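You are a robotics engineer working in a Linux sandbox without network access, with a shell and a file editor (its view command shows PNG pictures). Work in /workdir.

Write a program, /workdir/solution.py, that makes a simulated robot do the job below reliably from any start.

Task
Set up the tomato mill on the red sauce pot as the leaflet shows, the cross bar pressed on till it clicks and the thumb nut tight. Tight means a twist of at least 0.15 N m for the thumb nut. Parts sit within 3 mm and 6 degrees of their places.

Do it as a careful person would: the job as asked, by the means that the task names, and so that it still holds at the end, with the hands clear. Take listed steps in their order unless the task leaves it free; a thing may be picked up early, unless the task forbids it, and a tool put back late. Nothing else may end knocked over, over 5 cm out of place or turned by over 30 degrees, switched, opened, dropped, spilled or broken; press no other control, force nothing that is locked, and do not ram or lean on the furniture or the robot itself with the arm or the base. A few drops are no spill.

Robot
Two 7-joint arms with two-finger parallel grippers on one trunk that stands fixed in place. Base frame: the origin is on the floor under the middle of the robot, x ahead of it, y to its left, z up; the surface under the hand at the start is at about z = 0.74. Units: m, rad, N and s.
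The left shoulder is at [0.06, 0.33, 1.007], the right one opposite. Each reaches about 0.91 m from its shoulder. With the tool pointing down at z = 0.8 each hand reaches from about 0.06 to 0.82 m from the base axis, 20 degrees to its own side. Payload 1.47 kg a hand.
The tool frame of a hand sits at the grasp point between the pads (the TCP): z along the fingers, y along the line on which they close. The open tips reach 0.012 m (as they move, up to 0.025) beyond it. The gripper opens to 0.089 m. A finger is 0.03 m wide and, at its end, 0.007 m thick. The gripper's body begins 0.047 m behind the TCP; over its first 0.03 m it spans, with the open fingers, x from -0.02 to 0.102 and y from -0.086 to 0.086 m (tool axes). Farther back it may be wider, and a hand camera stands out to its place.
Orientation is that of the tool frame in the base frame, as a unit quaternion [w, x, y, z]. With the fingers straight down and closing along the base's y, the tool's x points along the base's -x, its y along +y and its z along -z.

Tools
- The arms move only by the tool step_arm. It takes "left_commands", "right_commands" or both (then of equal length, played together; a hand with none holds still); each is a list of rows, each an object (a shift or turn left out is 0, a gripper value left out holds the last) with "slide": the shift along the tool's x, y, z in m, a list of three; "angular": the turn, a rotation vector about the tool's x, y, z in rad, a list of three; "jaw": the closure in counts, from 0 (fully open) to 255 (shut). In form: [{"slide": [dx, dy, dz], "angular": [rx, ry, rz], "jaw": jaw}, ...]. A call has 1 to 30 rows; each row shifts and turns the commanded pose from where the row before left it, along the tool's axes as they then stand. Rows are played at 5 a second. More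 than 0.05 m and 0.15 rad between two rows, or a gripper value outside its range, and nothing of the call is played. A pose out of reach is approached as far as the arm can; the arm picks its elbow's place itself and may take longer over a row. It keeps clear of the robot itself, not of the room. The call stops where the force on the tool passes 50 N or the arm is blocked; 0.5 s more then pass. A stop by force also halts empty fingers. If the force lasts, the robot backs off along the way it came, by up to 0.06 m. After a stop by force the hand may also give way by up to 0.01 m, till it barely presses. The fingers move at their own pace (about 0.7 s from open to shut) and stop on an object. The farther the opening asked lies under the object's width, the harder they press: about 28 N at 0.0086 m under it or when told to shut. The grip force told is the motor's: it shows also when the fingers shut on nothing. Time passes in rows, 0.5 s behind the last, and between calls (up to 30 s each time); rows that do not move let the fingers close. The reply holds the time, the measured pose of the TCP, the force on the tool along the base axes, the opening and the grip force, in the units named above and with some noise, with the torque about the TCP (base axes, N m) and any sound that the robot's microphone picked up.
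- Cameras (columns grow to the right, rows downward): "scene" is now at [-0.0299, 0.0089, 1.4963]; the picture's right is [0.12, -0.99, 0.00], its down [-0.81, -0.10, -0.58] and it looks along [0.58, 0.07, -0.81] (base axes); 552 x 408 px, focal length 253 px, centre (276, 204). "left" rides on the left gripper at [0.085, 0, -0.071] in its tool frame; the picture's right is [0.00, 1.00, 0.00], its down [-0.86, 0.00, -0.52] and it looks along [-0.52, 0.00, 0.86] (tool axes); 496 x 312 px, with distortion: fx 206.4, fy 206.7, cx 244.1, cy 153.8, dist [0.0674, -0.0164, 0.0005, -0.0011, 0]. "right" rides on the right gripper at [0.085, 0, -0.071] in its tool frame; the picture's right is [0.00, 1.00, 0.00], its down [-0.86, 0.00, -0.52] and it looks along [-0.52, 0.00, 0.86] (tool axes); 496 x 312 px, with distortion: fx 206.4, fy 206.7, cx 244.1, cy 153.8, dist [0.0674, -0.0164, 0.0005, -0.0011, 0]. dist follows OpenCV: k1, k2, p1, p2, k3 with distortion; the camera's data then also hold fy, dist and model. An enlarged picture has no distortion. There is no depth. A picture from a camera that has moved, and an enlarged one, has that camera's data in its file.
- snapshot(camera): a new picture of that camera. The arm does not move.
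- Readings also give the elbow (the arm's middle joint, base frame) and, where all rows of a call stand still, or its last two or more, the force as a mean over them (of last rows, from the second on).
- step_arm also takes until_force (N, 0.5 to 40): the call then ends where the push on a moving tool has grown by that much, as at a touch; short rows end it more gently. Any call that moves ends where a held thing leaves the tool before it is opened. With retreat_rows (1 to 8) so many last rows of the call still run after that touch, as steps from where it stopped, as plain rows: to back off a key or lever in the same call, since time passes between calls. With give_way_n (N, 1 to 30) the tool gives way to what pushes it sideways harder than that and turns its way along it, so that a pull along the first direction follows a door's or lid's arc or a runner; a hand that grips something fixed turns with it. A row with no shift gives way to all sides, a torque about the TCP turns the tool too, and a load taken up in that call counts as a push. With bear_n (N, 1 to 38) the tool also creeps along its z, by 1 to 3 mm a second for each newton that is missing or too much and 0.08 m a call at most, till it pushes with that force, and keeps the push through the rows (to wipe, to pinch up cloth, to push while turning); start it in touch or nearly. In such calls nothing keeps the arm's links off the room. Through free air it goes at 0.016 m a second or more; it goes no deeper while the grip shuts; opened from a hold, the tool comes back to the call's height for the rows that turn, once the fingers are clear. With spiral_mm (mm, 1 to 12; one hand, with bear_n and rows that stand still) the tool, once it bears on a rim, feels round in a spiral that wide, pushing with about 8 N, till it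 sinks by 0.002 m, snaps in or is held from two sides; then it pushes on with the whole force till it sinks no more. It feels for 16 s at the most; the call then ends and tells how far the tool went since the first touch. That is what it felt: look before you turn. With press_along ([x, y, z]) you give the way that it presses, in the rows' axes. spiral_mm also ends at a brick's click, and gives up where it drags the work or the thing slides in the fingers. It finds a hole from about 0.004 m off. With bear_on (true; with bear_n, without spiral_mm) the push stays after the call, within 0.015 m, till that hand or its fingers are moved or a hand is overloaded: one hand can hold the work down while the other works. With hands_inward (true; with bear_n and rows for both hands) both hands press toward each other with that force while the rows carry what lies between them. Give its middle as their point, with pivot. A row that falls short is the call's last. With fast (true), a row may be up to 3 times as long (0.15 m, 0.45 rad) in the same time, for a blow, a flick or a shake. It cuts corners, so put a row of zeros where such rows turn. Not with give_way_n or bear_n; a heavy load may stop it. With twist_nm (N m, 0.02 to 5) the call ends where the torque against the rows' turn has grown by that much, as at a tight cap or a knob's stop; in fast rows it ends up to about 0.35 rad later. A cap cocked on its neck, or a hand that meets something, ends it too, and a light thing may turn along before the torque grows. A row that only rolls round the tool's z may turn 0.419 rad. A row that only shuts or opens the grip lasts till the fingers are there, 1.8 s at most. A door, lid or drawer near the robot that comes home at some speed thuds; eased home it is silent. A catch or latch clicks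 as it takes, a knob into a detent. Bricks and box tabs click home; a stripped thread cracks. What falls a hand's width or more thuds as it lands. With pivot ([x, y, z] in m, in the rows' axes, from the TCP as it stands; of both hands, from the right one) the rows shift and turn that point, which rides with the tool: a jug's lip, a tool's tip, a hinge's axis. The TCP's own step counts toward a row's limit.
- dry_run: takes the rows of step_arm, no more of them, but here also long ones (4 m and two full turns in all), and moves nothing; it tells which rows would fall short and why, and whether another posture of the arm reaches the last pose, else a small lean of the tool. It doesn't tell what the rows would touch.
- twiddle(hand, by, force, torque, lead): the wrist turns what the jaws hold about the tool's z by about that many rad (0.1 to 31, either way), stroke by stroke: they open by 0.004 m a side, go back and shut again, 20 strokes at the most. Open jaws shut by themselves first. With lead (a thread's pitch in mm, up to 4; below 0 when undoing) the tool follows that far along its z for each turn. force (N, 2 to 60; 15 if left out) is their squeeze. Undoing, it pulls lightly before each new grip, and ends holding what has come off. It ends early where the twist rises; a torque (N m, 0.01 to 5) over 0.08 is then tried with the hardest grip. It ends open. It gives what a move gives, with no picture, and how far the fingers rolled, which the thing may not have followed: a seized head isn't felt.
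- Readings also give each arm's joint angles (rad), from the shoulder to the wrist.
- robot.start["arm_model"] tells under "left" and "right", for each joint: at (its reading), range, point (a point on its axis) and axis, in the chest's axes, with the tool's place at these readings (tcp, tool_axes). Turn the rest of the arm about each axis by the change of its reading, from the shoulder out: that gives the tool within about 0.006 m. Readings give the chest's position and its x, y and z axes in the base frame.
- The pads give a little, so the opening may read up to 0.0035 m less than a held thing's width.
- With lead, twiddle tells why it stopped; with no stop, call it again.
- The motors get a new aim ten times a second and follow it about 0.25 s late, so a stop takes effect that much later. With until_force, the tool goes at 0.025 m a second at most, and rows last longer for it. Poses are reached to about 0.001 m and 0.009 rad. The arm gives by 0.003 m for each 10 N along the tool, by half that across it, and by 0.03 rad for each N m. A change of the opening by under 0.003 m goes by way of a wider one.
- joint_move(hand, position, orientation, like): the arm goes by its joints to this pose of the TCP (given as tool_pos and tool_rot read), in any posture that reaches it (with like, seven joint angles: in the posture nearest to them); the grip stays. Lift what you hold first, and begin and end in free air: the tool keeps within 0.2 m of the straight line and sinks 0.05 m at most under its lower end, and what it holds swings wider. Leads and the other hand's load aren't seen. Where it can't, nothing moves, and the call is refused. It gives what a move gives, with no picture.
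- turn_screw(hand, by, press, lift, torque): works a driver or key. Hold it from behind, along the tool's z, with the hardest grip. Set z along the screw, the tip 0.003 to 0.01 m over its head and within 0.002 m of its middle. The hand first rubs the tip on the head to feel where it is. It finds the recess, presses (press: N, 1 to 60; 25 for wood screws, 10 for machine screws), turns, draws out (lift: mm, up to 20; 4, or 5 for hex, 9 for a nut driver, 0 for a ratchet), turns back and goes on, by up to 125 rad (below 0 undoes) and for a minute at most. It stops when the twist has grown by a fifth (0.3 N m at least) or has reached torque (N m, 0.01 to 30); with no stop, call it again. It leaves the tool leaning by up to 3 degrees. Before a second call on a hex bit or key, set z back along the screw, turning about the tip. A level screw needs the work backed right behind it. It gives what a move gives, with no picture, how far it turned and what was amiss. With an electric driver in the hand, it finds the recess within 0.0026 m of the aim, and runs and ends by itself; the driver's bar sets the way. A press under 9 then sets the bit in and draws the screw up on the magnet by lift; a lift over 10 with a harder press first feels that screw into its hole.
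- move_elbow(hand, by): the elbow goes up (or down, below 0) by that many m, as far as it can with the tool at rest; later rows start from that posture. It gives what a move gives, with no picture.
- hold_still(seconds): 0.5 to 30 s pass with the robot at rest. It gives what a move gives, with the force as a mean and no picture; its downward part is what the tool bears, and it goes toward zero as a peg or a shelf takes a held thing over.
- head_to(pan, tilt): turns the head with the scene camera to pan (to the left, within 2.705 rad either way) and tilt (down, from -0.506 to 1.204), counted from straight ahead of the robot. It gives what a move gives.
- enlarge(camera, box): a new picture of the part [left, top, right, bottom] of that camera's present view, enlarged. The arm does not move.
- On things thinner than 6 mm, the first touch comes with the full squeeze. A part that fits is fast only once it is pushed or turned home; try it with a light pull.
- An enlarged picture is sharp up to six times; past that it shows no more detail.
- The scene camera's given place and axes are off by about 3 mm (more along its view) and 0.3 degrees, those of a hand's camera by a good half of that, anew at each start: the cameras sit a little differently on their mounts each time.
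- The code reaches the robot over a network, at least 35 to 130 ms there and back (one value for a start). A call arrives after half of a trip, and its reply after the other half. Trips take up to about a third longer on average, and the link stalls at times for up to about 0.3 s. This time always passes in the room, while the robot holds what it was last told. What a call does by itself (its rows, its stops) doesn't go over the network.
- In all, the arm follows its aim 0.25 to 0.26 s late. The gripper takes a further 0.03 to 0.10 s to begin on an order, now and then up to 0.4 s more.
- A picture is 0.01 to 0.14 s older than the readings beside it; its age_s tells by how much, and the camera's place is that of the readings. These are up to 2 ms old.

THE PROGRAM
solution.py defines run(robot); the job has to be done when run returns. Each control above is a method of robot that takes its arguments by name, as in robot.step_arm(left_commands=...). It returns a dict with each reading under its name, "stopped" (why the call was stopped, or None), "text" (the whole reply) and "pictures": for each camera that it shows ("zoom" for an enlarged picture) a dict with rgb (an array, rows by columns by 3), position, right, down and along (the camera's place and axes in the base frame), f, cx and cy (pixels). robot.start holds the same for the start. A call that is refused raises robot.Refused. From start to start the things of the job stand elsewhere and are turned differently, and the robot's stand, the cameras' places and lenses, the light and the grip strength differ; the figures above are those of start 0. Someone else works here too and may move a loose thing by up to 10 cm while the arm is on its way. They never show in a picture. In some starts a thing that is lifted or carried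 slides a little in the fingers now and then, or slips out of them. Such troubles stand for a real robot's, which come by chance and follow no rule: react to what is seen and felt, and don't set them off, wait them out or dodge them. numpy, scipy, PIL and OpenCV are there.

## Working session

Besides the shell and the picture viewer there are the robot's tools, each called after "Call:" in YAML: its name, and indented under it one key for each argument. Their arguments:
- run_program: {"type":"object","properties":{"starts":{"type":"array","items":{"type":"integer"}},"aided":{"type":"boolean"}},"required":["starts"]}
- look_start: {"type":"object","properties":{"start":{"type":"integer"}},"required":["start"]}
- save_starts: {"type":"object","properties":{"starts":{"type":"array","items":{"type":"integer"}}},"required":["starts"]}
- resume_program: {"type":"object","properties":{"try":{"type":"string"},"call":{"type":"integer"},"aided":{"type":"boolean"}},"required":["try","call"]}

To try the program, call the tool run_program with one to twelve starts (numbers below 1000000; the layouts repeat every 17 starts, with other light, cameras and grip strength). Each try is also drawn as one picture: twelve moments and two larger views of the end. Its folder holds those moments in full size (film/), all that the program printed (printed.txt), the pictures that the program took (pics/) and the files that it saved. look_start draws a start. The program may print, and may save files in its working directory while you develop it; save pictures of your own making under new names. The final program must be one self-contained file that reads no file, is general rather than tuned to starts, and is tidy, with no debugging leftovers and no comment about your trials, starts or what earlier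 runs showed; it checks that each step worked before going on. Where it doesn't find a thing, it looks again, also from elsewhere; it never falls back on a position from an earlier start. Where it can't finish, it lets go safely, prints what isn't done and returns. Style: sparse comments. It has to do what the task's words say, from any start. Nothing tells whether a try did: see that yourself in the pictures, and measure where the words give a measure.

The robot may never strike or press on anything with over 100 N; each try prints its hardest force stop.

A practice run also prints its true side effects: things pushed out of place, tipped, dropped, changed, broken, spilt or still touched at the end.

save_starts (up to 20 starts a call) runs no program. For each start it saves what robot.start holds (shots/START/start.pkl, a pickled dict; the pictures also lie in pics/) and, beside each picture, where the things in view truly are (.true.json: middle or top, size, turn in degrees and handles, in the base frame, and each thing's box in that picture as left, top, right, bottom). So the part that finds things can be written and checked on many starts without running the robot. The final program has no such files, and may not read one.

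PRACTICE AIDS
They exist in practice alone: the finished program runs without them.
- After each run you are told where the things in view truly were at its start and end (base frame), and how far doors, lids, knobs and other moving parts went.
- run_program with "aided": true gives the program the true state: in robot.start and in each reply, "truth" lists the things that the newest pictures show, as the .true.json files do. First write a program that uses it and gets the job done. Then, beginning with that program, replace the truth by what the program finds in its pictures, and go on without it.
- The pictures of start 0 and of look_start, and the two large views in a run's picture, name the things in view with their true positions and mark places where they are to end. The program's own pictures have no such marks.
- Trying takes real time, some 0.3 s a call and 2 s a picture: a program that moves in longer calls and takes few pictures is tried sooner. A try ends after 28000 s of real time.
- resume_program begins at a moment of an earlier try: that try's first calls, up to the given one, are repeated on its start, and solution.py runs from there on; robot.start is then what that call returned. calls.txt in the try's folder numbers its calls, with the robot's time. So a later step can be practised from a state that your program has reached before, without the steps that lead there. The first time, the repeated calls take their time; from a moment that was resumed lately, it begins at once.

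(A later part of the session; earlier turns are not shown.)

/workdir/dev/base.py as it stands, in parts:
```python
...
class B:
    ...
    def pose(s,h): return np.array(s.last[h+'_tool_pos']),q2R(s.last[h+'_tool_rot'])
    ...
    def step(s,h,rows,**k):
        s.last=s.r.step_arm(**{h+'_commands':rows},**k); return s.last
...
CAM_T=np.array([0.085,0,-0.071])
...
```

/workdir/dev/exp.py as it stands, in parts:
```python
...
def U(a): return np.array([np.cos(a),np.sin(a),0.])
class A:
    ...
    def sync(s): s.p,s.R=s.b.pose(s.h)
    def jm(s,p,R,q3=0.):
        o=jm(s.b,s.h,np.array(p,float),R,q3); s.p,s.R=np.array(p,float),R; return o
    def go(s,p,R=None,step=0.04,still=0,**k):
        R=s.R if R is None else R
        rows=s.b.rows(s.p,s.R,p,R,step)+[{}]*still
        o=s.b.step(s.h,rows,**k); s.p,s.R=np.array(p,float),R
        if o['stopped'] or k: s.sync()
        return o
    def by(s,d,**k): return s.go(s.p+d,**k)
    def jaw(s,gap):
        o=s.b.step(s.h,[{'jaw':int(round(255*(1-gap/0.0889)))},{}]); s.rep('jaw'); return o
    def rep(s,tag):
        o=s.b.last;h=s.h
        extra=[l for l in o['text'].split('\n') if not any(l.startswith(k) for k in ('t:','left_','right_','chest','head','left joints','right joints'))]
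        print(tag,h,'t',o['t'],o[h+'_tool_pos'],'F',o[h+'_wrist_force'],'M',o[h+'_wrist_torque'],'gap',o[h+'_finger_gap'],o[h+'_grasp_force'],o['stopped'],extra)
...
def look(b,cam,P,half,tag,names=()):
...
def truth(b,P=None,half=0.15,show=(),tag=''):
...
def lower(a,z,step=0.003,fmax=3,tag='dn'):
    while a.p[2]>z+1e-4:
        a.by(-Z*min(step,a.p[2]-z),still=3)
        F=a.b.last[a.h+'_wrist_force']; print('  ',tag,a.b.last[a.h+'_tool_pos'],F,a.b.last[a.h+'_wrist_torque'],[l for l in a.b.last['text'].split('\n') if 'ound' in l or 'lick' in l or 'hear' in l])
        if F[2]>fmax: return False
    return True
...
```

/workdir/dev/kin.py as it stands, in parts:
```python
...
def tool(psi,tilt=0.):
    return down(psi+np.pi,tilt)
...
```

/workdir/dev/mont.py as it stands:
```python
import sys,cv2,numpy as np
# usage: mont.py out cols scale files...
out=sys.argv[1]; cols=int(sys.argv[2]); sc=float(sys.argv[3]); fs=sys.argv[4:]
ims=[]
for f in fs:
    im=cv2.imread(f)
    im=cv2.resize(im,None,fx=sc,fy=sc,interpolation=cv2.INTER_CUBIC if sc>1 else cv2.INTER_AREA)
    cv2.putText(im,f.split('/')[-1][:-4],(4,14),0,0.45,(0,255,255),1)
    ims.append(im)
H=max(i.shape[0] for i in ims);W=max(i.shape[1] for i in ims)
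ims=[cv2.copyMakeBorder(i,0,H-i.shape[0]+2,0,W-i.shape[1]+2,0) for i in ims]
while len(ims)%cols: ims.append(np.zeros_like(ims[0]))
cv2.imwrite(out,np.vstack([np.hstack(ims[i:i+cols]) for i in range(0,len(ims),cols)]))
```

View /workdir/pics/a.png

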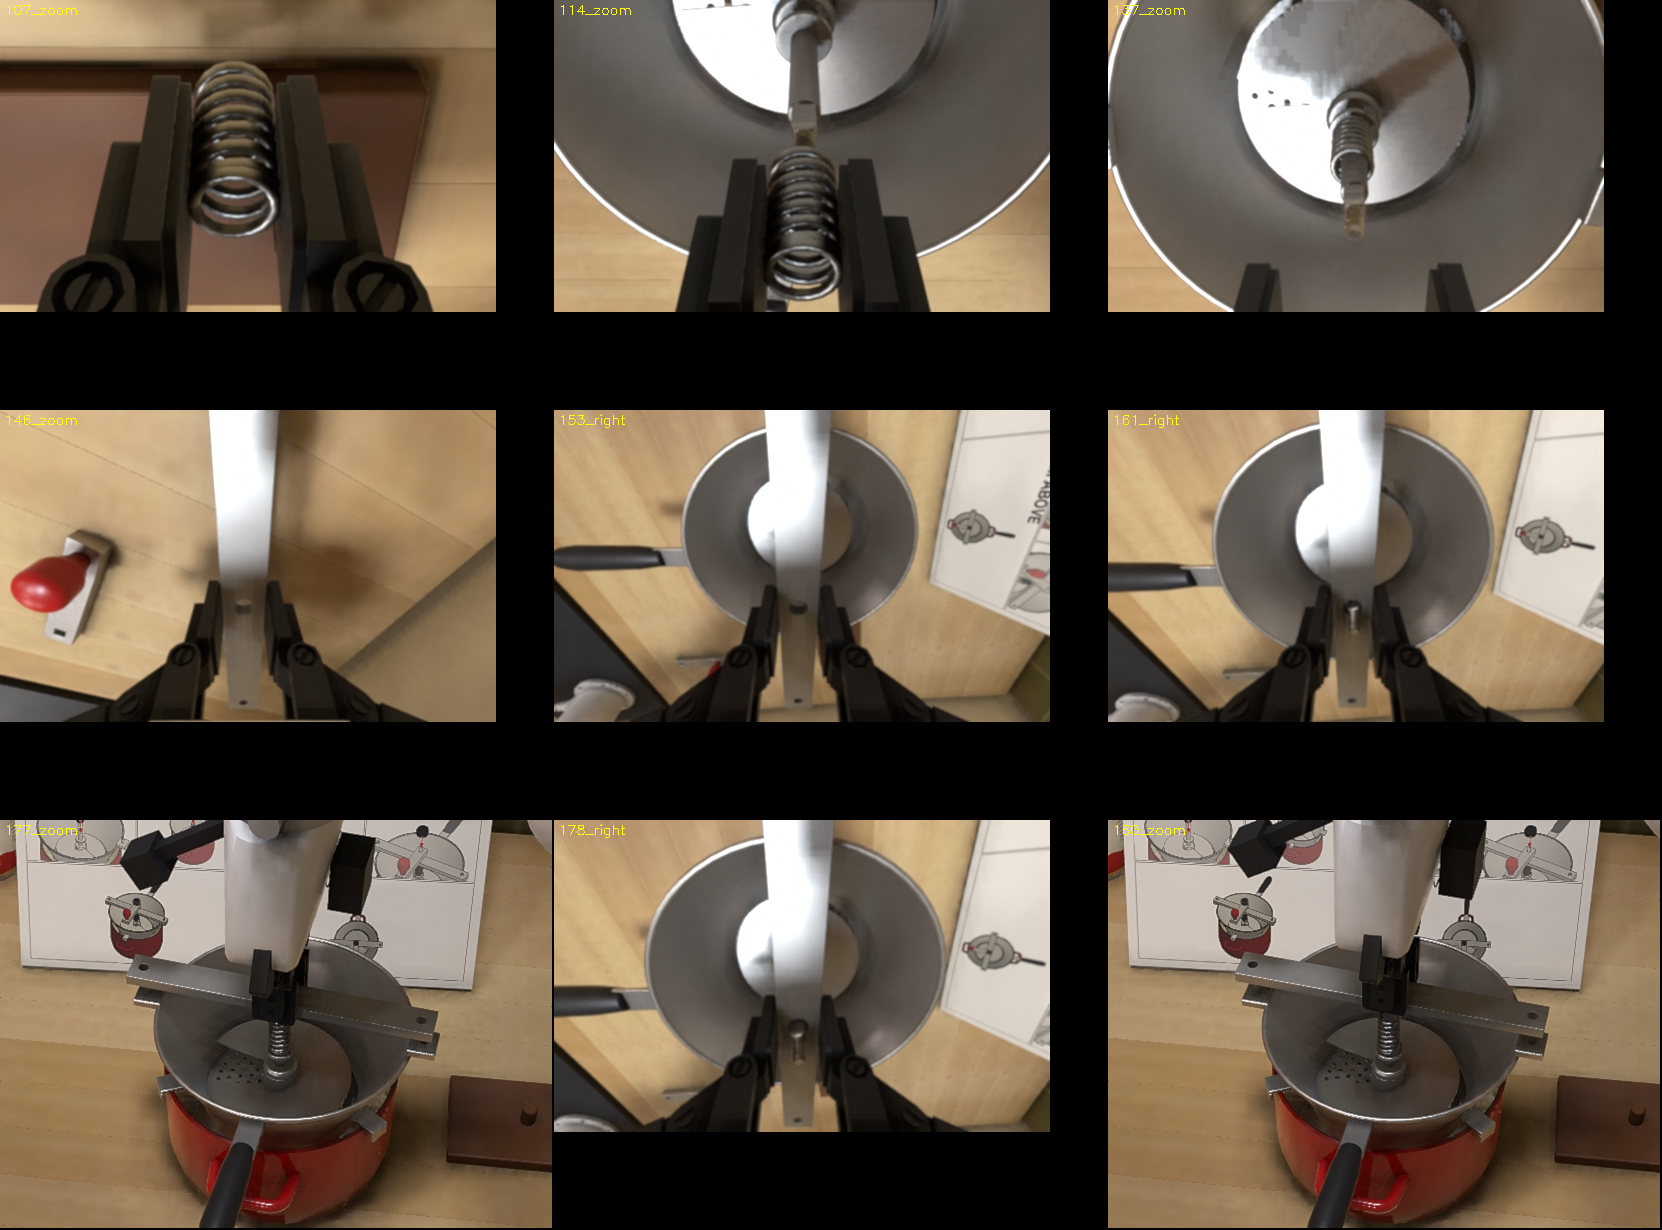

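```bash
cd /workdir; cat > dev/run1.py <<'EOF'
def run(robot):
    b=B(robot); 
    Rr=A(b,'right'); L=A(b,'left')
    Rr.by(Z*0.002,still=3); Rr.rep('relax')
    T=truth(b,show=('paddle','bar','bowl'))
    c=np.array(T['paddle']['centre'])*[1,1,0]; yb=np.radians(T['bowl']['yaw'])
    P=c+U(yb)*0.103+Z*0.9
    for psi in (np.radians(90),np.radians(140)):
        R=tool(psi,np.radians(-25)); along=R@np.array([-0.517,0,0.856]); p=P-along*0.17-R@CAM_T
        print(p); L.jm(p,R); look(b,'left',P,0.02,'pin')
    truth(b,c-U(yb)*0.103+Z*0.9,half=0.04);truth(b,c+U(yb)*0.103+Z*0.9,half=0.04)
EOF
cat dev/base.py dev/kin.py dev/exp.py dev/run1.py > solution.py; python3 - <<'EOF'
exec(open('/workdir/dev/base.py').read()); exec(open('/workdir/dev/kin.py').read())
c=np.array([0.593,0.065,0]);yb=np.radians(82)
P=c+np.array([np.cos(yb),np.sin(yb),0])*0.103+[0,0,0.9]
for psi in (-90,-45,0,90,140):
  for t in (-25,0,25,-60):
    R=tool(np.radians(psi),np.radians(t)); along=R@np.array([-0.517,0,0.856]); p=P-along*0.17-R@CAM_T
    print(psi,t,p.round(3),along.round(2),(p-R[:,2]*0.1).round(3))
EOF
```

```text
-90 -25 [0.607 0.133 0.966] [ 0.    0.83 -0.56] [0.607 0.091 1.057]
-90 0 [0.607 0.164 0.975] [ 0.    0.52 -0.86] [0.607 0.164 1.075]
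-90 25 [0.607 0.196 0.969] [ 0.    0.11 -0.99] [0.607 0.238 1.059]
-90 -60 [0.607 0.101 0.935] [0.   1.   0.02] [0.607 0.014 0.985]
-45 -25 [0.631 0.143 0.966] [-0.59  0.59 -0.56] [0.661 0.113 1.057]
-45 0 [0.609 0.165 0.975] [-0.37  0.37 -0.86] [0.609 0.165 1.075]
-45 25 [0.587 0.187 0.969] [-0.08  0.08 -0.99] [0.557 0.217 1.059]
-45 -60 [0.654 0.12  0.935] [-0.71  0.71  0.02] [0.715 0.059 0.985]
0 -25 [0.641 0.167 0.966] [-0.83  0.   -0.56] [0.684 0.167 1.057]
0 0 [0.61  0.167 0.975] [-0.52  0.   -0.86] [0.61  0.167 1.075]
0 25 [0.578 0.167 0.969] [-0.11  0.   -0.99] [0.536 0.167 1.059]
0 -60 [0.673 0.167 0.935] [-1.    0.    0.02] [0.76  0.167 0.985]
90 -25 [0.607 0.201 0.966] [-0.   -0.83 -0.56] [0.607 0.243 1.057]
90 0 [0.607 0.17  0.975] [-0.   -0.52 -0.86] [0.607 0.17  1.075]
90 25 [0.607 0.138 0.969] [-0.   -0.11 -0.99] [0.607 0.096 1.059]
90 -60 [0.607 0.233 0.935] [-0.   -1.    0.02] [0.607 0.32  0.985]
140 -25 [0.581 0.189 0.966] [ 0.64 -0.53 -0.56] [0.549 0.216 1.057]
140 0 [0.605 0.169 0.975] [ 0.4  -0.33 -0.86] [0.605 0.169 1.075]
140 25 [0.629 0.148 0.969] [ 0.08 -0.07 -0.99] [0.662 0.121 1.059]
140 -60 [0.557 0.209 0.935] [ 0.77 -0.64  0.02] [0.49  0.265 0.985]
```

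```bash
cd /workdir; cat > dev/run1.py <<'EOF'
def run(robot):
    b=B(robot); 
    Rr=A(b,'right'); L=A(b,'left'); Rr.rep('start')
    T=truth(b,show=('paddle','bar','bowl'))
    c=np.array(T['paddle']['centre'])*[1,1,0]; yb=np.radians(T['bowl']['yaw'])
    truth(b,c-U(yb)*0.103+Z*0.9,half=0.025);truth(b,c+U(yb)*0.103+Z*0.9,half=0.025)
    b.step('right',[{}]*10,bear_n=4); Rr.rep('bear')
    for a in [1]*4+[-1]*8+[1]*4:
        b.step('right',[{'angular':[0,0,0.003*a]}]*2+[{}]*2,bear_n=4); 
        p,R=b.pose('right'); print(a,p,round(np.degrees(np.arctan2(R[1,0],R[0,0])),2),b.last['right_wrist_force'],b.last['right_wrist_torque'],b.last['text'].split('\n')[-1][:80])
        if p[2]<0.918: break
    T=truth(b,c+Z*0.88,show=('paddle','bar','spring','bowl'),tag='touch')
    truth(b,c-U(yb)*0.103+Z*0.9,half=0.025);truth(b,c+U(yb)*0.103+Z*0.9,half=0.025)
EOF
cat dev/base.py dev/kin.py dev/exp.py dev/run1.py > solution.py
```

```text
(no output)
```

Call:
resume_program:
  try: "013_start17"
  call: 148
  aided: true

```text
start 17: the program ran to its end; ended at 205 s after 23 calls; force stops 0; side effects: mill paddle is still touched; picture: runs/014_start17/film.png
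truly, at the start (base frame, m): sauce pot middle [0.592, 0.063, 0.79], turned -6.0 degrees; mill bowl middle [0.451, 0.38, 0.788], turned 61.0 degrees; sieve disc middle [0.363, -0.13, 0.751], turned 104.0 degrees; mill paddle middle [0.557, -0.391, 0.8], turned 154.0 degrees; coil spring middle [0.693, -0.247, 0.757], turned 87.0 degrees; mill crank middle [0.332, -0.242, 0.765], turned -6.0 degrees; cross bar middle [0.402, -0.346, 0.744], turned 26.0 degrees; thumb nut middle [0.55, -0.226, 0.75], turned 13.0 degrees; drying board middle [0.635, -0.185, 0.754], turned -90.0 degrees
truly, at the end (base frame, m): sauce pot middle [0.592, 0.064, 0.79], turned -6.0 degrees; mill bowl middle [0.541, 0.069, 0.852], turned 82.0 degrees; sieve disc middle [0.593, 0.064, 0.819], turned 78.0 degrees; mill paddle middle [0.593, 0.064, 0.871], turned 93.0 degrees; coil spring middle [0.592, 0.063, 0.87], turned 89.0 degrees; mill crank middle [0.332, -0.242, 0.765], turned -6.0 degrees; cross bar middle [0.486, -0.286, 0.744], turned 34.0 degrees; thumb nut middle [0.54, -0.2, 0.752], turned 44.0 degrees; tomato mill leaflet middle [0.881, 0.122, 0.873], turned -87.0 degrees; drying board middle [0.635, -0.185, 0.754], turned -90.0 degrees
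start right t 179.8 [0.596, 0.0691, 0.9562] F [-1.9, -0.2, 8.2] M [-0.05, 0.07, 0.0] gap 0.0001 15.6 None ['taken']
     paddle [0.593, 0.064, 0.871] yaw 93.0 tilt 0 [0.811, 0.932]
     bar [0.486, -0.286, 0.744] yaw 34.0 tilt 0 [0.74, 0.748]
     bowl [0.541, 0.069, 0.852] yaw 82.0 tilt 0 [0.804, 0.901]
bear right t 182.7 [0.5956, 0.0689, 0.9562] F [0.0, -1.2, 3.7] M [-0.02, 0.02, 0.01] gap 0.0001 15.6 None ['stops so far: 1']
1 [0.5957 0.069  0.9562] 81.61 [-0.4, 0.0, 3.7] [0.0, 0.02, 0.01] stops so far: 1
1 [0.5955 0.0688 0.9561] 81.52 [-0.8, -0.6, 4.0] [0.0, 0.05, 0.01] stops so far: 1
1 [0.5956 0.0687 0.9562] 81.04 [0.0, -0.9, 4.0] [-0.02, 0.02, 0.0] stops so far: 1
1 [0.5951 0.0682 0.9562] 80.56 [0.2, 0.5, 2.3] [-0.03, -0.02, 0.0] stops so far: 1
-1 [0.5955 0.0683 0.9561] 80.72 [0.6, -0.4, 3.0] [-0.05, 0.04, -0.03] stops so far: 1
-1 [0.5954 0.0683 0.9562] 81.13 [0.0, -0.4, 3.1] [-0.05, 0.04, -0.05] stops so far: 1
-1 [0.5955 0.0685 0.9562] 81.62 [-1.9, -0.8, 4.8] [-0.02, 0.03, 0.0] stops so far: 1
-1 [0.5953 0.0684 0.9562] 82.1 [0.3, 0.0, 3.4] [-0.05, 0.02, 0.02] stops so far: 1
-1 [0.5953 0.0684 0.9562] 82.1 [-0.8, -0.1, 3.7] [-0.05, 0.05, 0.0] stops so far: 1
-1 [0.5956 0.0686 0.9562] 82.58 [-0.8, -0.6, 4.3] [-0.02, 0.02, -0.03] stops so far: 1
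-1 [0.5953 0.0685 0.9561] 83.16 [-0.6, -0.4, 4.8] [-0.07, 0.05, 0.01] stops so far: 1
-1 [0.5954 0.0685 0.9562] 83.15 [-1.0, -0.4, 2.8] [-0.04, 0.0, 0.02] stops so far: 1
1 [0.5953 0.0685 0.9562] 83.15 [-0.6, -0.4, 4.3] [-0.01, 0.0, -0.01] stops so far: 1
1 [0.5954 0.0685 0.9562] 82.58 [-0.3, -0.7, 4.3] [-0.05, -0.01, -0.02] stops so far: 1
1 [0.5956 0.0687 0.9562] 82.59 [-0.9, -0.5, 4.7] [-0.05, 0.03, -0.02] stops so far: 1
1 [0.5954 0.0686 0.9561] 82.09 [0.0, 0.5, 3.9] [-0.02, 0.03, -0.01] stops so far: 1
    touch paddle [0.593, 0.064, 0.871] yaw 93.0 tilt 0 [0.811, 0.931]
    touch bar [0.486, -0.286, 0.744] yaw 34.0 tilt 0 [0.74, 0.748]
    touch spring [0.592, 0.063, 0.87] yaw 89.0 tilt 0 [0.854, 0.887]
    touch bowl [0.541, 0.069, 0.852] yaw 82.0 tilt 0 [0.804, 0.901]
```

```bash
cd /workdir; cat runs/014_start17/printed.txt | cut -c1-200; tail -1 runs/014_start17/calls.txt;  python3 dev/mont.py pics/a.png 3 1 runs/014_start17/pics/*zoom.png
```

```text
start right t 179.8 [0.596, 0.0691, 0.9562] F [-1.9, -0.2, 8.2] M [-0.05, 0.07, 0.0] gap 0.0001 15.6 None ['taken']
     paddle [0.593, 0.064, 0.871] yaw 93.0 tilt 0 [0.811, 0.932]
     bar [0.486, -0.286, 0.744] yaw 34.0 tilt 0 [0.74, 0.748]
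     bowl [0.541, 0.069, 0.852] yaw 82.0 tilt 0 [0.804, 0.901]
bear right t 182.7 [0.5956, 0.0689, 0.9562] F [0.0, -1.2, 3.7] M [-0.02, 0.02, 0.01] gap 0.0001 15.6 None ['stops so far: 1']
1 [0.5957 0.069  0.9562] 81.61 [-0.4, 0.0, 3.7] [0.0, 0.02, 0.01] stops so far: 1
1 [0.5955 0.0688 0.9561] 81.52 [-0.8, -0.6, 4.0] [0.0, 0.05, 0.01] stops so far: 1
1 [0.5956 0.0687 0.9562] 81.04 [0.0, -0.9, 4.0] [-0.02, 0.02, 0.0] stops so far: 1
1 [0.5951 0.0682 0.9562] 80.56 [0.2, 0.5, 2.3] [-0.03, -0.02, 0.0] stops so far: 1
-1 [0.5955 0.0683 0.9561] 80.72 [0.6, -0.4, 3.0] [-0.05, 0.04, -0.03] stops so far: 1
-1 [0.5954 0.0683 0.9562] 81.13 [0.0, -0.4, 3.1] [-0.05, 0.04, -0.05] stops so far: 1
-1 [0.5955 0.0685 0.9562] 81.62 [-1.9, -0.8, 4.8] [-0.02, 0.03, 0.0] stops so far: 1
-1 [0.5953 0.0684 0.9562] 82.1 [0.3, 0.0, 3.4] [-0.05, 0.02, 0.02] stops so far: 1
-1 [0.5953 0.0684 0.9562] 82.1 [-0.8, -0.1, 3.7] [-0.05, 0.05, 0.0] stops so far: 1
-1 [0.5956 0.0686 0.9562] 82.58 [-0.8, -0.6, 4.3] [-0.02, 0.02, -0.03] stops so far: 1
-1 [0.5953 0.0685 0.9561] 83.16 [-0.6, -0.4, 4.8] [-0.07, 0.05, 0.01] stops so far: 1
-1 [0.5954 0.0685 0.9562] 83.15 [-1.0, -0.4, 2.8] [-0.04, 0.0, 0.02] stops so far: 1
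1 [0.5953 0.0685 0.9562] 83.15 [-0.6, -0.4, 4.3] [-0.01, 0.0, -0.01] stops so far: 1
1 [0.5954 0.0685 0.9562] 82.58 [-0.3, -0.7, 4.3] [-0.05, -0.01, -0.02] stops so far: 1
1 [0.5956 0.0687 0.9562] 82.59 [-0.9, -0.5, 4.7] [-0.05, 0.03, -0.02] stops so far: 1
1 [0.5954 0.0686 0.9561] 82.09 [0.0, 0.5, 3.9] [-0.02, 0.03, -0.01] stops so far: 1
    touch paddle [0.593, 0.064, 0.871] yaw 93.0 tilt 0 [0.811, 0.931]
    touch bar [0.486, -0.286, 0.744] yaw 34.0 tilt 0 [0.74, 0.748]
    touch spring [0.592, 0.063, 0.87] yaw 89.0 tilt 0 [0.854, 0.887]
    touch bowl [0.541, 0.069, 0.852] yaw 82.0 tilt 0 [0.804, 0.901]
171 205.0 s enlarge
```

View /workdir/pics/a.png

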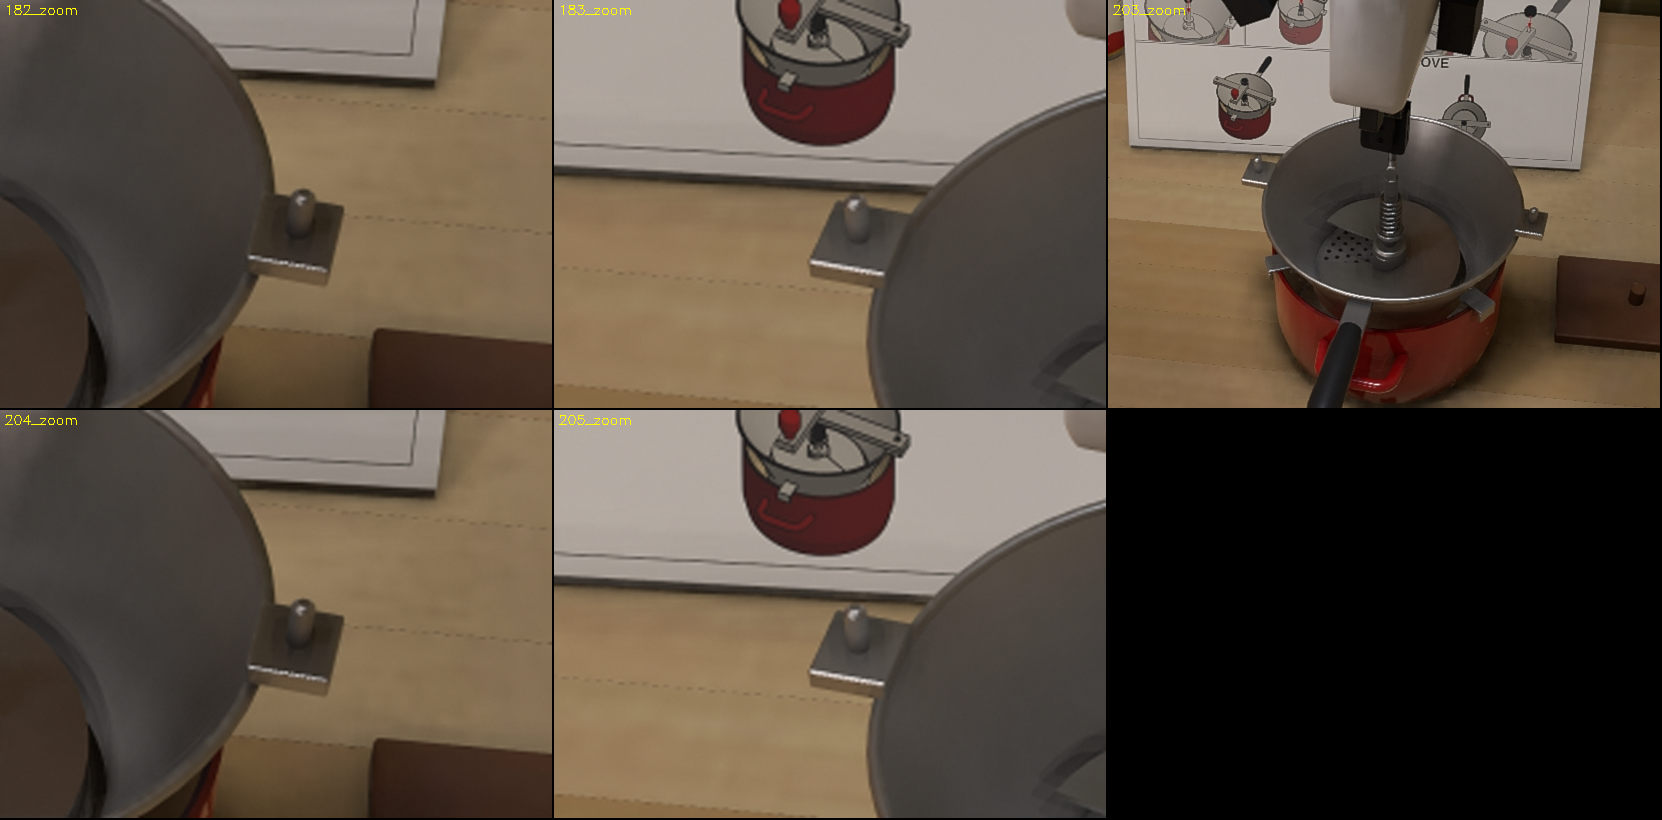

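```bash
cd /workdir; paste <(sed -n 105,148p runs/013_start17/calls.txt) <(sed -n 105,148p runs/014_start17/calls.txt); ls runs/014_start17/film
```

```text
105 128.7 s step_arm	105 129.8 s step_arm
106 130.0 s step_arm	106 131.2 s step_arm
107 131.4 s step_arm	107 132.5 s step_arm
108 131.5 s enlarge	108 132.6 s enlarge
109 133.1 s step_arm	109 134.2 s step_arm
110 135.0 s step_arm	110 136.1 s step_arm
111 135.1 s enlarge	111 136.2 s enlarge
112 135.2 s enlarge	112 136.3 s enlarge
113 135.3 s snapshot	113 136.4 s snapshot
114 137.8 s step_arm	114 138.9 s step_arm
115 139.6 s joint_move	115 140.7 s joint_move
116 140.9 s step_arm	116 142.7 s step_arm
117 142.4 s step_arm	117 144.3 s step_arm
118 143.8 s step_arm	118 145.6 s step_arm
119 145.0 s step_arm	119 146.8 s step_arm
120 145.1 s enlarge	120 146.8 s enlarge
121 146.8 s step_arm	121 149.0 s step_arm
122 149.9 s step_arm	122 151.5 s step_arm
123 152.1 s step_arm	123 152.9 s step_arm
124 152.2 s enlarge	124 152.9 s enlarge
125 153.3 s step_arm	125 154.1 s step_arm
126 153.4 s snapshot	126 154.2 s snapshot
127 154.8 s step_arm	127 155.6 s step_arm
128 156.2 s step_arm	128 156.9 s step_arm
129 157.5 s step_arm	129 158.3 s step_arm
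130 158.9 s step_arm	130 159.7 s step_arm
131 160.3 s step_arm	131 161.1 s step_arm
132 160.3 s enlarge	132 161.1 s enlarge
133 160.4 s snapshot	133 161.2 s snapshot
134 161.8 s step_arm	134 162.6 s step_arm
135 163.3 s step_arm	135 164.1 s step_arm
136 164.7 s step_arm	136 165.5 s step_arm
137 166.1 s step_arm	137 166.8 s step_arm
138 167.5 s step_arm	138 168.2 s step_arm
139 168.9 s step_arm	139 169.6 s step_arm
140 170.2 s step_arm	140 170.9 s step_arm
141 171.6 s step_arm	141 172.3 s step_arm
142 173.0 s step_arm	142 173.7 s step_arm
143 174.3 s step_arm	143 175.6 s step_arm
144 175.7 s step_arm	144 176.9 s step_arm
145 177.1 s step_arm	145 178.3 s step_arm
146 178.5 s step_arm	146 179.7 s step_arm
147 178.6 s enlarge	147 179.7 s enlarge
148 178.7 s snapshot	148 179.8 s snapshot
00_95s.png
01_101s.png
02_113s.png
03_120s.png
04_127s.png
05_143s.png
06_152s.png
07_168s.png
08_178s.png
09_180s.png
10_201s.png
11_205s.png
```

View /workdir/runs/014_start17/film.png

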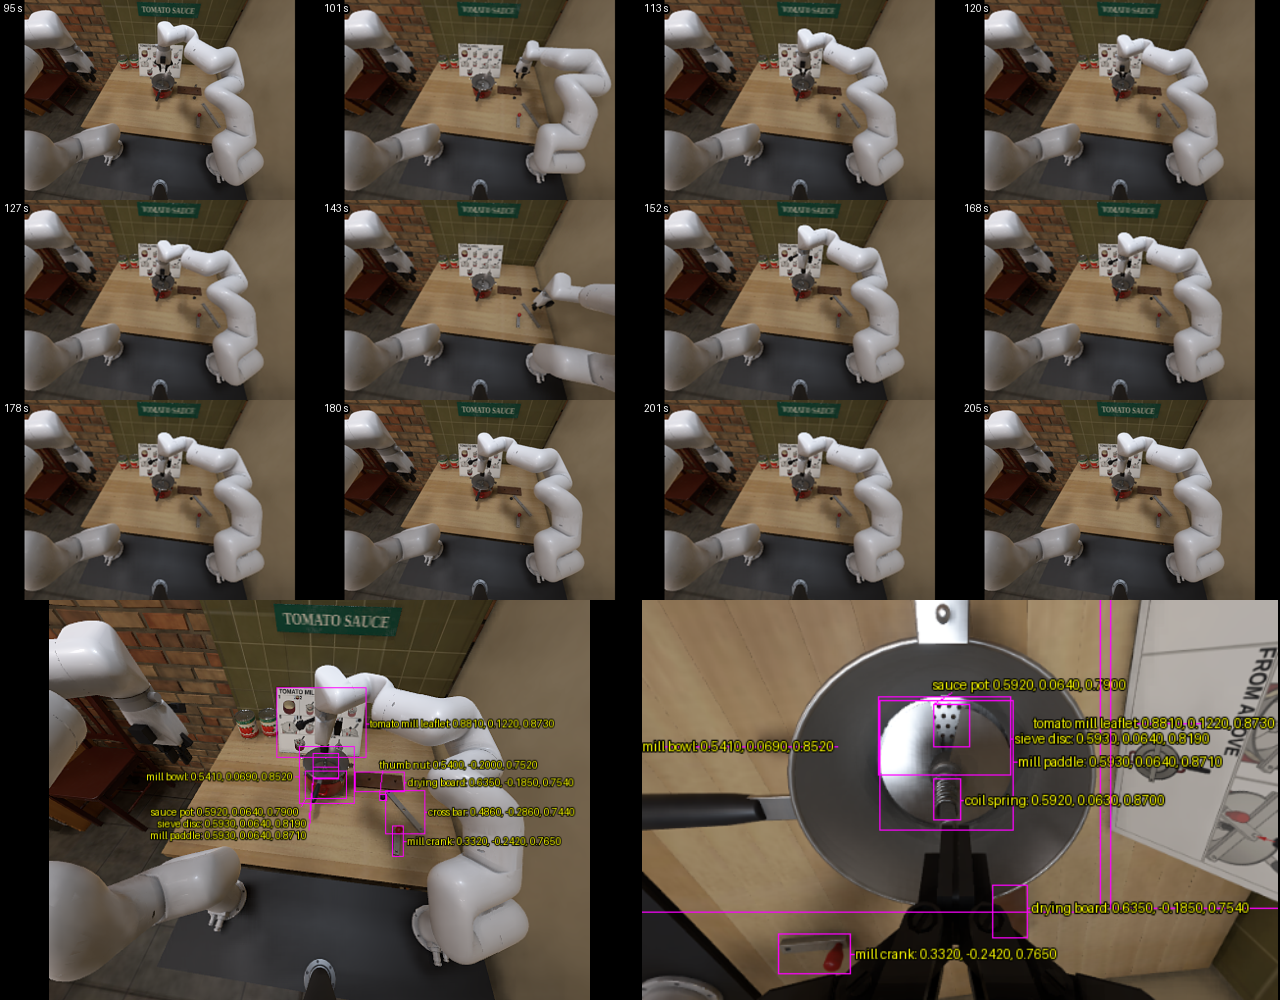

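```bash
cd /workdir; cat >> dev/exp.py <<'EOF'
def snd(b): return [l for l in b.last['text'].split('\n') if not any(l.startswith(k) for k in ('t:','left','right','chest','head','taken','stops so'))]
def do_bar(b,Rr):
    T=truth(b,show=('bar','paddle','bowl'))
    c=np.array(T['paddle']['centre'])*[1,1,0]; yb=np.radians(T['bowl']['yaw'])
    d=np.array(T['bar']['centre'])*[1,1,0]+Z*0.74
    R=tool(np.radians(T['bar']['yaw'])); p=d+Z*0.0262
    Rr.go([0.55,-0.15,1.0]); Rr.jm(p+Z*0.1,R); Rr.jaw(0.04); Rr.go(p,still=2); Rr.jaw(0); Rr.by(Z*0.03,still=2)
    look(b,'right',Rr.p-Z*0.02,0.1,'bar',('bar',))
    Rr.go([0.45,-0.25,1.0]); Rr.rep('up'); Rr.go(c+Z*0.99,tool(yb)); Rr.go(c+Z*0.965,still=3)
    T=truth(b,c+Z*0.93,show=('paddle','bar'),tag='over')
    e=np.array(T['bar']['centre']); Rr.by(np.r_[c[:2]-e[:2],0.934-T['bar']['foot_top_z'][0]],still=2)
    Rr.by(-Z*0.024,step=0.006,still=2)
    for i in range(8):
        b.step('right',[{'slide':[0,0,0.001]}]*3+[{}]*2,give_way_n=1); Rr.sync(); print(Rr.p,b.last['right_wrist_force'],b.last['right_wrist_torque'],snd(b))
        if b.last['right_wrist_force'][2]>8: break
    T=truth(b,c+Z*0.88,show=('paddle','bar','spring','bowl'),tag='mid')
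    truth(b,c-U(yb)*0.103+Z*0.9,half=0.025);truth(b,c+U(yb)*0.103+Z*0.9,half=0.025)
    for F in (4,8,12,16):
        b.step('right',[{}]*8,bear_n=F); Rr.sync(); print(F,Rr.p,b.last['right_wrist_force'],b.last['right_wrist_torque'],snd(b))
    T=truth(b,c+Z*0.88,show=('paddle','bar','spring','bowl'),tag='touch')
    truth(b,c-U(yb)*0.103+Z*0.9,half=0.025);truth(b,c+U(yb)*0.103+Z*0.9,half=0.025)
EOF
cat > dev/run1.py <<'EOF'
def run(robot):
    b=B(robot); 
    Rr=A(b,'right'); L=A(b,'left'); do_bar(b,Rr)
EOF
cat dev/base.py dev/kin.py dev/exp.py dev/run1.py > solution.py
```

```text
(no output)
```

Call:
resume_program:
  try: "013_start17"
  call: 113
  aided: true

```text
start 17: the program ran to its end; ended at 169 s after 29 calls; force stops 0; side effects: mill bar is still touched; picture: runs/015_start17/film.png
truly, at the start (base frame, m): sauce pot middle [0.592, 0.063, 0.79], turned -6.0 degrees; mill bowl middle [0.451, 0.38, 0.788], turned 61.0 degrees; sieve disc middle [0.363, -0.13, 0.751], turned 104.0 degrees; mill paddle middle [0.557, -0.391, 0.8], turned 154.0 degrees; coil spring middle [0.693, -0.247, 0.757], turned 87.0 degrees; mill crank middle [0.332, -0.242, 0.765], turned -6.0 degrees; cross bar middle [0.402, -0.346, 0.744], turned 26.0 degrees; thumb nut middle [0.55, -0.226, 0.75], turned 13.0 degrees; drying board middle [0.635, -0.185, 0.754], turned -90.0 degrees
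truly, at the end (base frame, m): sauce pot middle [0.592, 0.063, 0.79], turned -6.0 degrees; mill bowl middle [0.541, 0.069, 0.852], turned 82.0 degrees; sieve disc middle [0.593, 0.063, 0.819], turned 78.0 degrees; mill paddle middle [0.594, 0.064, 0.871], turned 93.0 degrees; mill crank middle [0.332, -0.242, 0.765], turned -6.0 degrees; cross bar middle [0.593, 0.066, 0.91], turned 82.0 degrees; thumb nut middle [0.55, -0.226, 0.75], turned 13.0 degrees; tomato mill leaflet middle [0.881, 0.122, 0.873], turned -87.0 degrees; drying board middle [0.635, -0.185, 0.754], turned -90.0 degrees
     bar [0.402, -0.346, 0.744] yaw 26.0 tilt 0 [0.74, 0.748]
     paddle [0.593, 0.064, 0.871] yaw 93.0 tilt 0 [0.811, 0.931]
     bowl [0.541, 0.069, 0.852] yaw 82.0 tilt 0 [0.804, 0.901]
right jm err mm [ 0.2 -0.4  0. ] mrad [ 4.3 -1.  -6. ] [ 0.01  0.   -0.01 -0.    0.    0.    0.  ] None t 138.2
jaw right t 139.3 [0.4024, -0.3463, 0.8662] F [-0.4, 0.5, 0.8] M [-0.02, 0.0, 0.02] gap 0.0403 0.0 None []
jaw right t 142.1 [0.4001, -0.3455, 0.7655] F [-1.4, 0.5, 1.5] M [0.05, -0.09, 0.06] gap 0.0236 21.9 None []
    bar cross bar [0.402, -0.344, 0.774] yaw 26.0 tilt 0 [0.77, 0.778]
up right t 145.1 [0.4486, -0.2511, 0.9994] F [0.0, 0.3, -0.2] M [-0.01, 0.02, 0.0] gap 0.0236 21.4 None []
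    over paddle [0.593, 0.064, 0.871] yaw 93.0 tilt 0 [0.811, 0.931]
    over bar [0.594, 0.063, 0.941] yaw 82.0 tilt 0 [0.937, 0.945]
[0.5915 0.0641 0.9358] [0.4, -0.4, -2.4] [0.01, -0.01, 0.0] []
[0.5915 0.0645 0.9343] [0.5, 0.3, 1.3] [0.0, -0.04, 0.0] []
[0.5914 0.0645 0.9343] [0.5, -0.3, 5.2] [0.02, -0.02, -0.01] []
[0.5913 0.0643 0.9343] [0.4, 0.7, 6.1] [0.01, 0.0, 0.03] []
[0.5913 0.0644 0.9342] [-0.2, -0.4, 9.2] [-0.04, 0.02, 0.0] []
    mid paddle [0.593, 0.064, 0.871] yaw 93.0 tilt 0 [0.811, 0.932]
    mid bar [0.592, 0.066, 0.91] yaw 82.0 tilt 0 [0.905, 0.914]
    mid spring [0.593, 0.065, 0.871] yaw 88.0 tilt 0 [0.854, 0.887]
    mid bowl [0.541, 0.069, 0.852] yaw 82.0 tilt 0 [0.804, 0.901]
4 [0.5911 0.0642 0.9343] [1.5, 0.8, 3.0] [0.02, -0.04, 0.0] []
8 [0.5912 0.0643 0.9342] [1.3, 0.1, 7.9] [-0.06, -0.05, 0.02] []
12 [0.5913 0.0643 0.9342] [-1.4, 0.1, 10.6] [-0.03, 0.0, 0.02] []
16 [0.592  0.0648 0.9338] [-1.0, -0.9, 13.8] [-0.07, 0.0, -0.02] []
    touch paddle [0.594, 0.064, 0.871] yaw 93.0 tilt 0 [0.81, 0.932]
    touch bar [0.593, 0.066, 0.91] yaw 82.0 tilt 1 [0.904, 0.916]
    touch spring [0.594, 0.065, 0.871] yaw 88.0 tilt 0 [0.854, 0.887]
    touch bowl [0.541, 0.069, 0.852] yaw 82.0 tilt 0 [0.804, 0.901]
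```

```bash
cd /workdir; cat runs/015_start17/printed.txt | cut -c1-200; tail -1 runs/015_start17/calls.txt;  python3 dev/mont.py pics/a.png 4 0.7 runs/015_start17/pics/*zoom.png
```

```text
     bar [0.402, -0.346, 0.744] yaw 26.0 tilt 0 [0.74, 0.748]
     paddle [0.593, 0.064, 0.871] yaw 93.0 tilt 0 [0.811, 0.931]
     bowl [0.541, 0.069, 0.852] yaw 82.0 tilt 0 [0.804, 0.901]
right jm err mm [ 0.2 -0.4  0. ] mrad [ 4.3 -1.  -6. ] [ 0.01  0.   -0.01 -0.    0.    0.    0.  ] None t 138.2
jaw right t 139.3 [0.4024, -0.3463, 0.8662] F [-0.4, 0.5, 0.8] M [-0.02, 0.0, 0.02] gap 0.0403 0.0 None []
jaw right t 142.1 [0.4001, -0.3455, 0.7655] F [-1.4, 0.5, 1.5] M [0.05, -0.09, 0.06] gap 0.0236 21.9 None []
    bar cross bar [0.402, -0.344, 0.774] yaw 26.0 tilt 0 [0.77, 0.778]
up right t 145.1 [0.4486, -0.2511, 0.9994] F [0.0, 0.3, -0.2] M [-0.01, 0.02, 0.0] gap 0.0236 21.4 None []
    over paddle [0.593, 0.064, 0.871] yaw 93.0 tilt 0 [0.811, 0.931]
    over bar [0.594, 0.063, 0.941] yaw 82.0 tilt 0 [0.937, 0.945]
[0.5915 0.0641 0.9358] [0.4, -0.4, -2.4] [0.01, -0.01, 0.0] []
[0.5915 0.0645 0.9343] [0.5, 0.3, 1.3] [0.0, -0.04, 0.0] []
[0.5914 0.0645 0.9343] [0.5, -0.3, 5.2] [0.02, -0.02, -0.01] []
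[0.5913 0.0643 0.9343] [0.4, 0.7, 6.1] [0.01, 0.0, 0.03] []
[0.5913 0.0644 0.9342] [-0.2, -0.4, 9.2] [-0.04, 0.02, 0.0] []
    mid paddle [0.593, 0.064, 0.871] yaw 93.0 tilt 0 [0.811, 0.932]
    mid bar [0.592, 0.066, 0.91] yaw 82.0 tilt 0 [0.905, 0.914]
    mid spring [0.593, 0.065, 0.871] yaw 88.0 tilt 0 [0.854, 0.887]
    mid bowl [0.541, 0.069, 0.852] yaw 82.0 tilt 0 [0.804, 0.901]
4 [0.5911 0.0642 0.9343] [1.5, 0.8, 3.0] [0.02, -0.04, 0.0] []
8 [0.5912 0.0643 0.9342] [1.3, 0.1, 7.9] [-0.06, -0.05, 0.02] []
12 [0.5913 0.0643 0.9342] [-1.4, 0.1, 10.6] [-0.03, 0.0, 0.02] []
16 [0.592  0.0648 0.9338] [-1.0, -0.9, 13.8] [-0.07, 0.0, -0.02] []
    touch paddle [0.594, 0.064, 0.871] yaw 93.0 tilt 0 [0.81, 0.932]
    touch bar [0.593, 0.066, 0.91] yaw 82.0 tilt 1 [0.904, 0.916]
    touch spring [0.594, 0.065, 0.871] yaw 88.0 tilt 0 [0.854, 0.887]
    touch bowl [0.541, 0.069, 0.852] yaw 82.0 tilt 0 [0.804, 0.901]
142 169.1 s enlarge
```

View /workdir/pics/a.png

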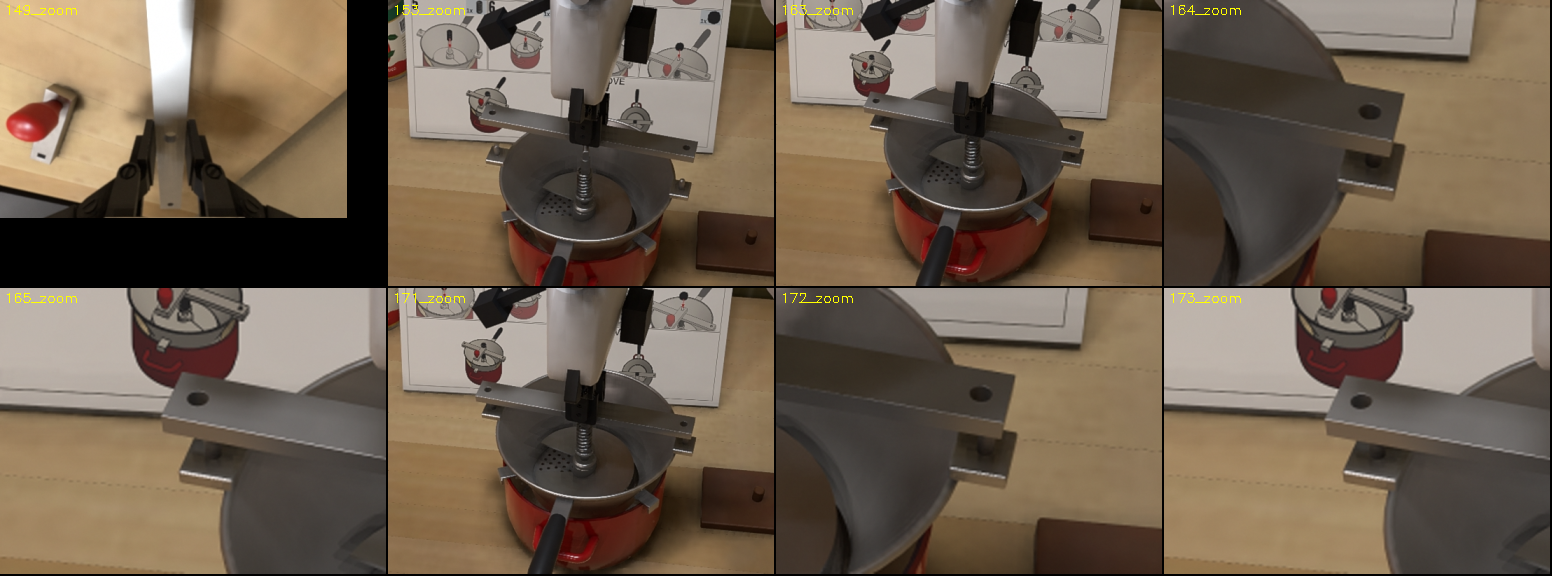

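```bash
cd /workdir; cat >> dev/exp.py <<'EOF'
def meas(a): return a.b.pose(a.h)[0]
def trim(a,xy,n=4,tol=0.00025):
    for i in range(n):
        e=np.r_[np.array(xy)[:2]-meas(a)[:2],0]
        if np.linalg.norm(e)<tol: break
        a.by(e*0.8,still=1)
def peck(a,xy,zfree,zpass,pts):
    for d in pts:
        t=np.array(xy)[:2]+np.array(d)/1000
        a.go(np.r_[t,zfree],still=1); a.go(np.r_[t,zpass-0.0005],step=0.002,still=3)
        p=meas(a); F=a.b.last[a.h+'_wrist_force']; print('peck',d,p,F,a.b.last[a.h+'_wrist_torque'],snd(a.b))
        if p[2]<zpass+0.001: return t
        a.go(np.r_[t,zfree])
HEX=[(0,0)]+[(round(r*np.cos(a),1),round(r*np.sin(a),1)) for r,n in ((1,6),(2,12)) for a in np.arange(n)*2*np.pi/n]
def do_bar(b,Rr):
    T=truth(b,show=('bar','paddle','bowl'))
    c=np.array(T['paddle']['centre'])*[1,1,0]; yb=np.radians(T['bowl']['yaw'])
    d=np.array(T['bar']['centre'])*[1,1,0]+Z*0.74
    R=tool(np.radians(T['bar']['yaw'])); p=d+Z*0.0262
    Rr.go([0.55,-0.15,1.0]); Rr.jm(p+Z*0.1,R); Rr.jaw(0.04); Rr.go(p,still=2); Rr.jaw(0); Rr.by(Z*0.03,still=2)
    Rr.go([0.45,-0.25,1.0]); Rr.rep('up'); Rr.go(c+Z*0.99,tool(yb)); Rr.go(c+Z*0.965,still=3)
    T=truth(b,c+Z*0.93,show=('paddle','bar'),tag='over')
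    e=np.array(T['bar']['centre']); h=meas(Rr)[2]-e[2]+0.004; xy=meas(Rr)+c-e; print('h',h)
    Rr.go(np.r_[xy[:2],0.934+h],still=1); Rr.go(np.r_[xy[:2],0.908+h],step=0.006,still=2)
    look(b,'right',c+Z*0.915,0.02,'hole')
    t=peck(Rr,xy,0.908+h,0.903+h,HEX)
    T=truth(b,c+Z*0.88,show=('paddle','bar','spring','bowl'),tag='mid')
    lower(Rr,0.885+h,step=0.002,fmax=13)
    T=truth(b,c+Z*0.88,show=('paddle','bar','spring','bowl'),tag='touch')
    truth(b,c-U(yb)*0.103+Z*0.9,half=0.025);truth(b,c+U(yb)*0.103+Z*0.9,half=0.025)
EOF
cat dev/base.py dev/kin.py dev/exp.py dev/run1.py > solution.py
```

```text
(no output)
```

Call:
resume_program:
  try: "013_start17"
  call: 113
  aided: true

```text
start 17: the program ran to its end; ended at 174 s after 34 calls; force stops 0; side effects: mill bar is still touched; picture: runs/016_start17/film.png
truly, at the start (base frame, m): sauce pot middle [0.592, 0.063, 0.79], turned -6.0 degrees; mill bowl middle [0.451, 0.38, 0.788], turned 61.0 degrees; sieve disc middle [0.363, -0.13, 0.751], turned 104.0 degrees; mill paddle middle [0.557, -0.391, 0.8], turned 154.0 degrees; coil spring middle [0.693, -0.247, 0.757], turned 87.0 degrees; mill crank middle [0.332, -0.242, 0.765], turned -6.0 degrees; cross bar middle [0.402, -0.346, 0.744], turned 26.0 degrees; thumb nut middle [0.55, -0.226, 0.75], turned 13.0 degrees; drying board middle [0.635, -0.185, 0.754], turned -90.0 degrees
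truly, at the end (base frame, m): sauce pot middle [0.592, 0.063, 0.79], turned -6.0 degrees; mill bowl middle [0.541, 0.07, 0.852], turned 82.0 degrees; sieve disc middle [0.594, 0.064, 0.819], turned 78.0 degrees; mill paddle middle [0.594, 0.065, 0.871], turned 93.0 degrees; mill crank middle [0.332, -0.242, 0.765], turned -6.0 degrees; cross bar middle [0.594, 0.064, 0.904], turned 82.0 degrees; thumb nut middle [0.55, -0.226, 0.75], turned 13.0 degrees; tomato mill leaflet middle [0.881, 0.122, 0.873], turned -87.0 degrees; drying board middle [0.635, -0.185, 0.754], turned -90.0 degrees
     bar [0.402, -0.346, 0.744] yaw 26.0 tilt 0 [0.74, 0.748]
     paddle [0.593, 0.064, 0.871] yaw 93.0 tilt 0 [0.811, 0.931]
     bowl [0.541, 0.069, 0.852] yaw 82.0 tilt 0 [0.804, 0.901]
right jm err mm [-0.1 -0.1  0.3] mrad [ 4.3 -1.   0.3] [ 0.03 -0.   -0.03  0.   -0.   -0.   -0.  ] None t 138.0
jaw right t 139.2 [0.402, -0.346, 0.8666] F [-0.2, -0.1, -1.6] M [-0.01, 0.0, -0.03] gap 0.0403 0.1 None []
jaw right t 142.1 [0.4001, -0.3458, 0.7658] F [-0.6, 0.2, 0.2] M [0.03, -0.07, -0.04] gap 0.0241 21.2 None []
up right t 145.1 [0.4487, -0.2514, 0.9999] F [-0.7, -0.3, -1.0] M [0.02, 0.03, 0.0] gap 0.0241 21.6 None []
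    over paddle [0.593, 0.064, 0.871] yaw 93.0 tilt 0 [0.811, 0.931]
    over bar [0.594, 0.064, 0.943] yaw 82.0 tilt 0 [0.939, 0.948]
h 0.02600000000000002
peck (0, 0) [0.5928 0.0619 0.9316] [0.0, -0.3, 2.9] [-0.02, 0.01, -0.03] []
peck (np.float64(1.0), np.float64(0.0)) [0.5939 0.0616 0.9317] [-0.4, -0.5, 2.9] [-0.01, 0.01, -0.01] []
peck (np.float64(0.5), np.float64(0.9)) [0.5937 0.0634 0.9284] [0.5, -1.0, -0.8] [-0.03, -0.01, 0.0] []
    mid paddle [0.593, 0.064, 0.871] yaw 93.0 tilt 0 [0.811, 0.932]
    mid bar [0.594, 0.065, 0.907] yaw 82.0 tilt 0 [0.902, 0.911]
    mid spring [0.593, 0.065, 0.871] yaw 88.0 tilt 0 [0.854, 0.887]
    mid bowl [0.541, 0.069, 0.852] yaw 82.0 tilt 0 [0.804, 0.901]
   dn [0.5938, 0.062, 0.9264] [0.0, -0.6, -0.5] [0.04, 0.0, 0.01] []
   dn [0.5941, 0.0622, 0.9262] [0.1, -0.7, 1.6] [0.04, 0.0, 0.01] []
   dn [0.5941, 0.0621, 0.926] [-1.6, -2.6, 4.9] [0.04, 0.03, 0.05] []
   dn [0.594, 0.0621, 0.926] [-0.2, -2.4, 6.3] [-0.01, 0.0, 0.06] []
   dn [0.5944, 0.0628, 0.9258] [-3.5, -5.0, 9.7] [-0.04, 0.11, 0.08] []
   dn [0.5943, 0.0626, 0.9257] [-2.3, -4.3, 10.6] [-0.1, 0.12, 0.14] []
   dn [0.5941, 0.0624, 0.9253] [-1.8, -1.9, 11.6] [-0.1, 0.08, 0.14] []
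   dn [0.594, 0.0622, 0.9251] [-3.5, -5.4, 14.3] [-0.11, 0.09, 0.19] []
    touch paddle [0.594, 0.065, 0.871] yaw 93.0 tilt 0 [0.811, 0.932]
    touch bar [0.594, 0.064, 0.904] yaw 82.0 tilt 0 [0.9, 0.908]
    touch spring [0.594, 0.066, 0.871] yaw 88.0 tilt 0 [0.854, 0.887]
    touch bowl [0.541, 0.07, 0.852] yaw 82.0 tilt 0 [0.804, 0.901]
```

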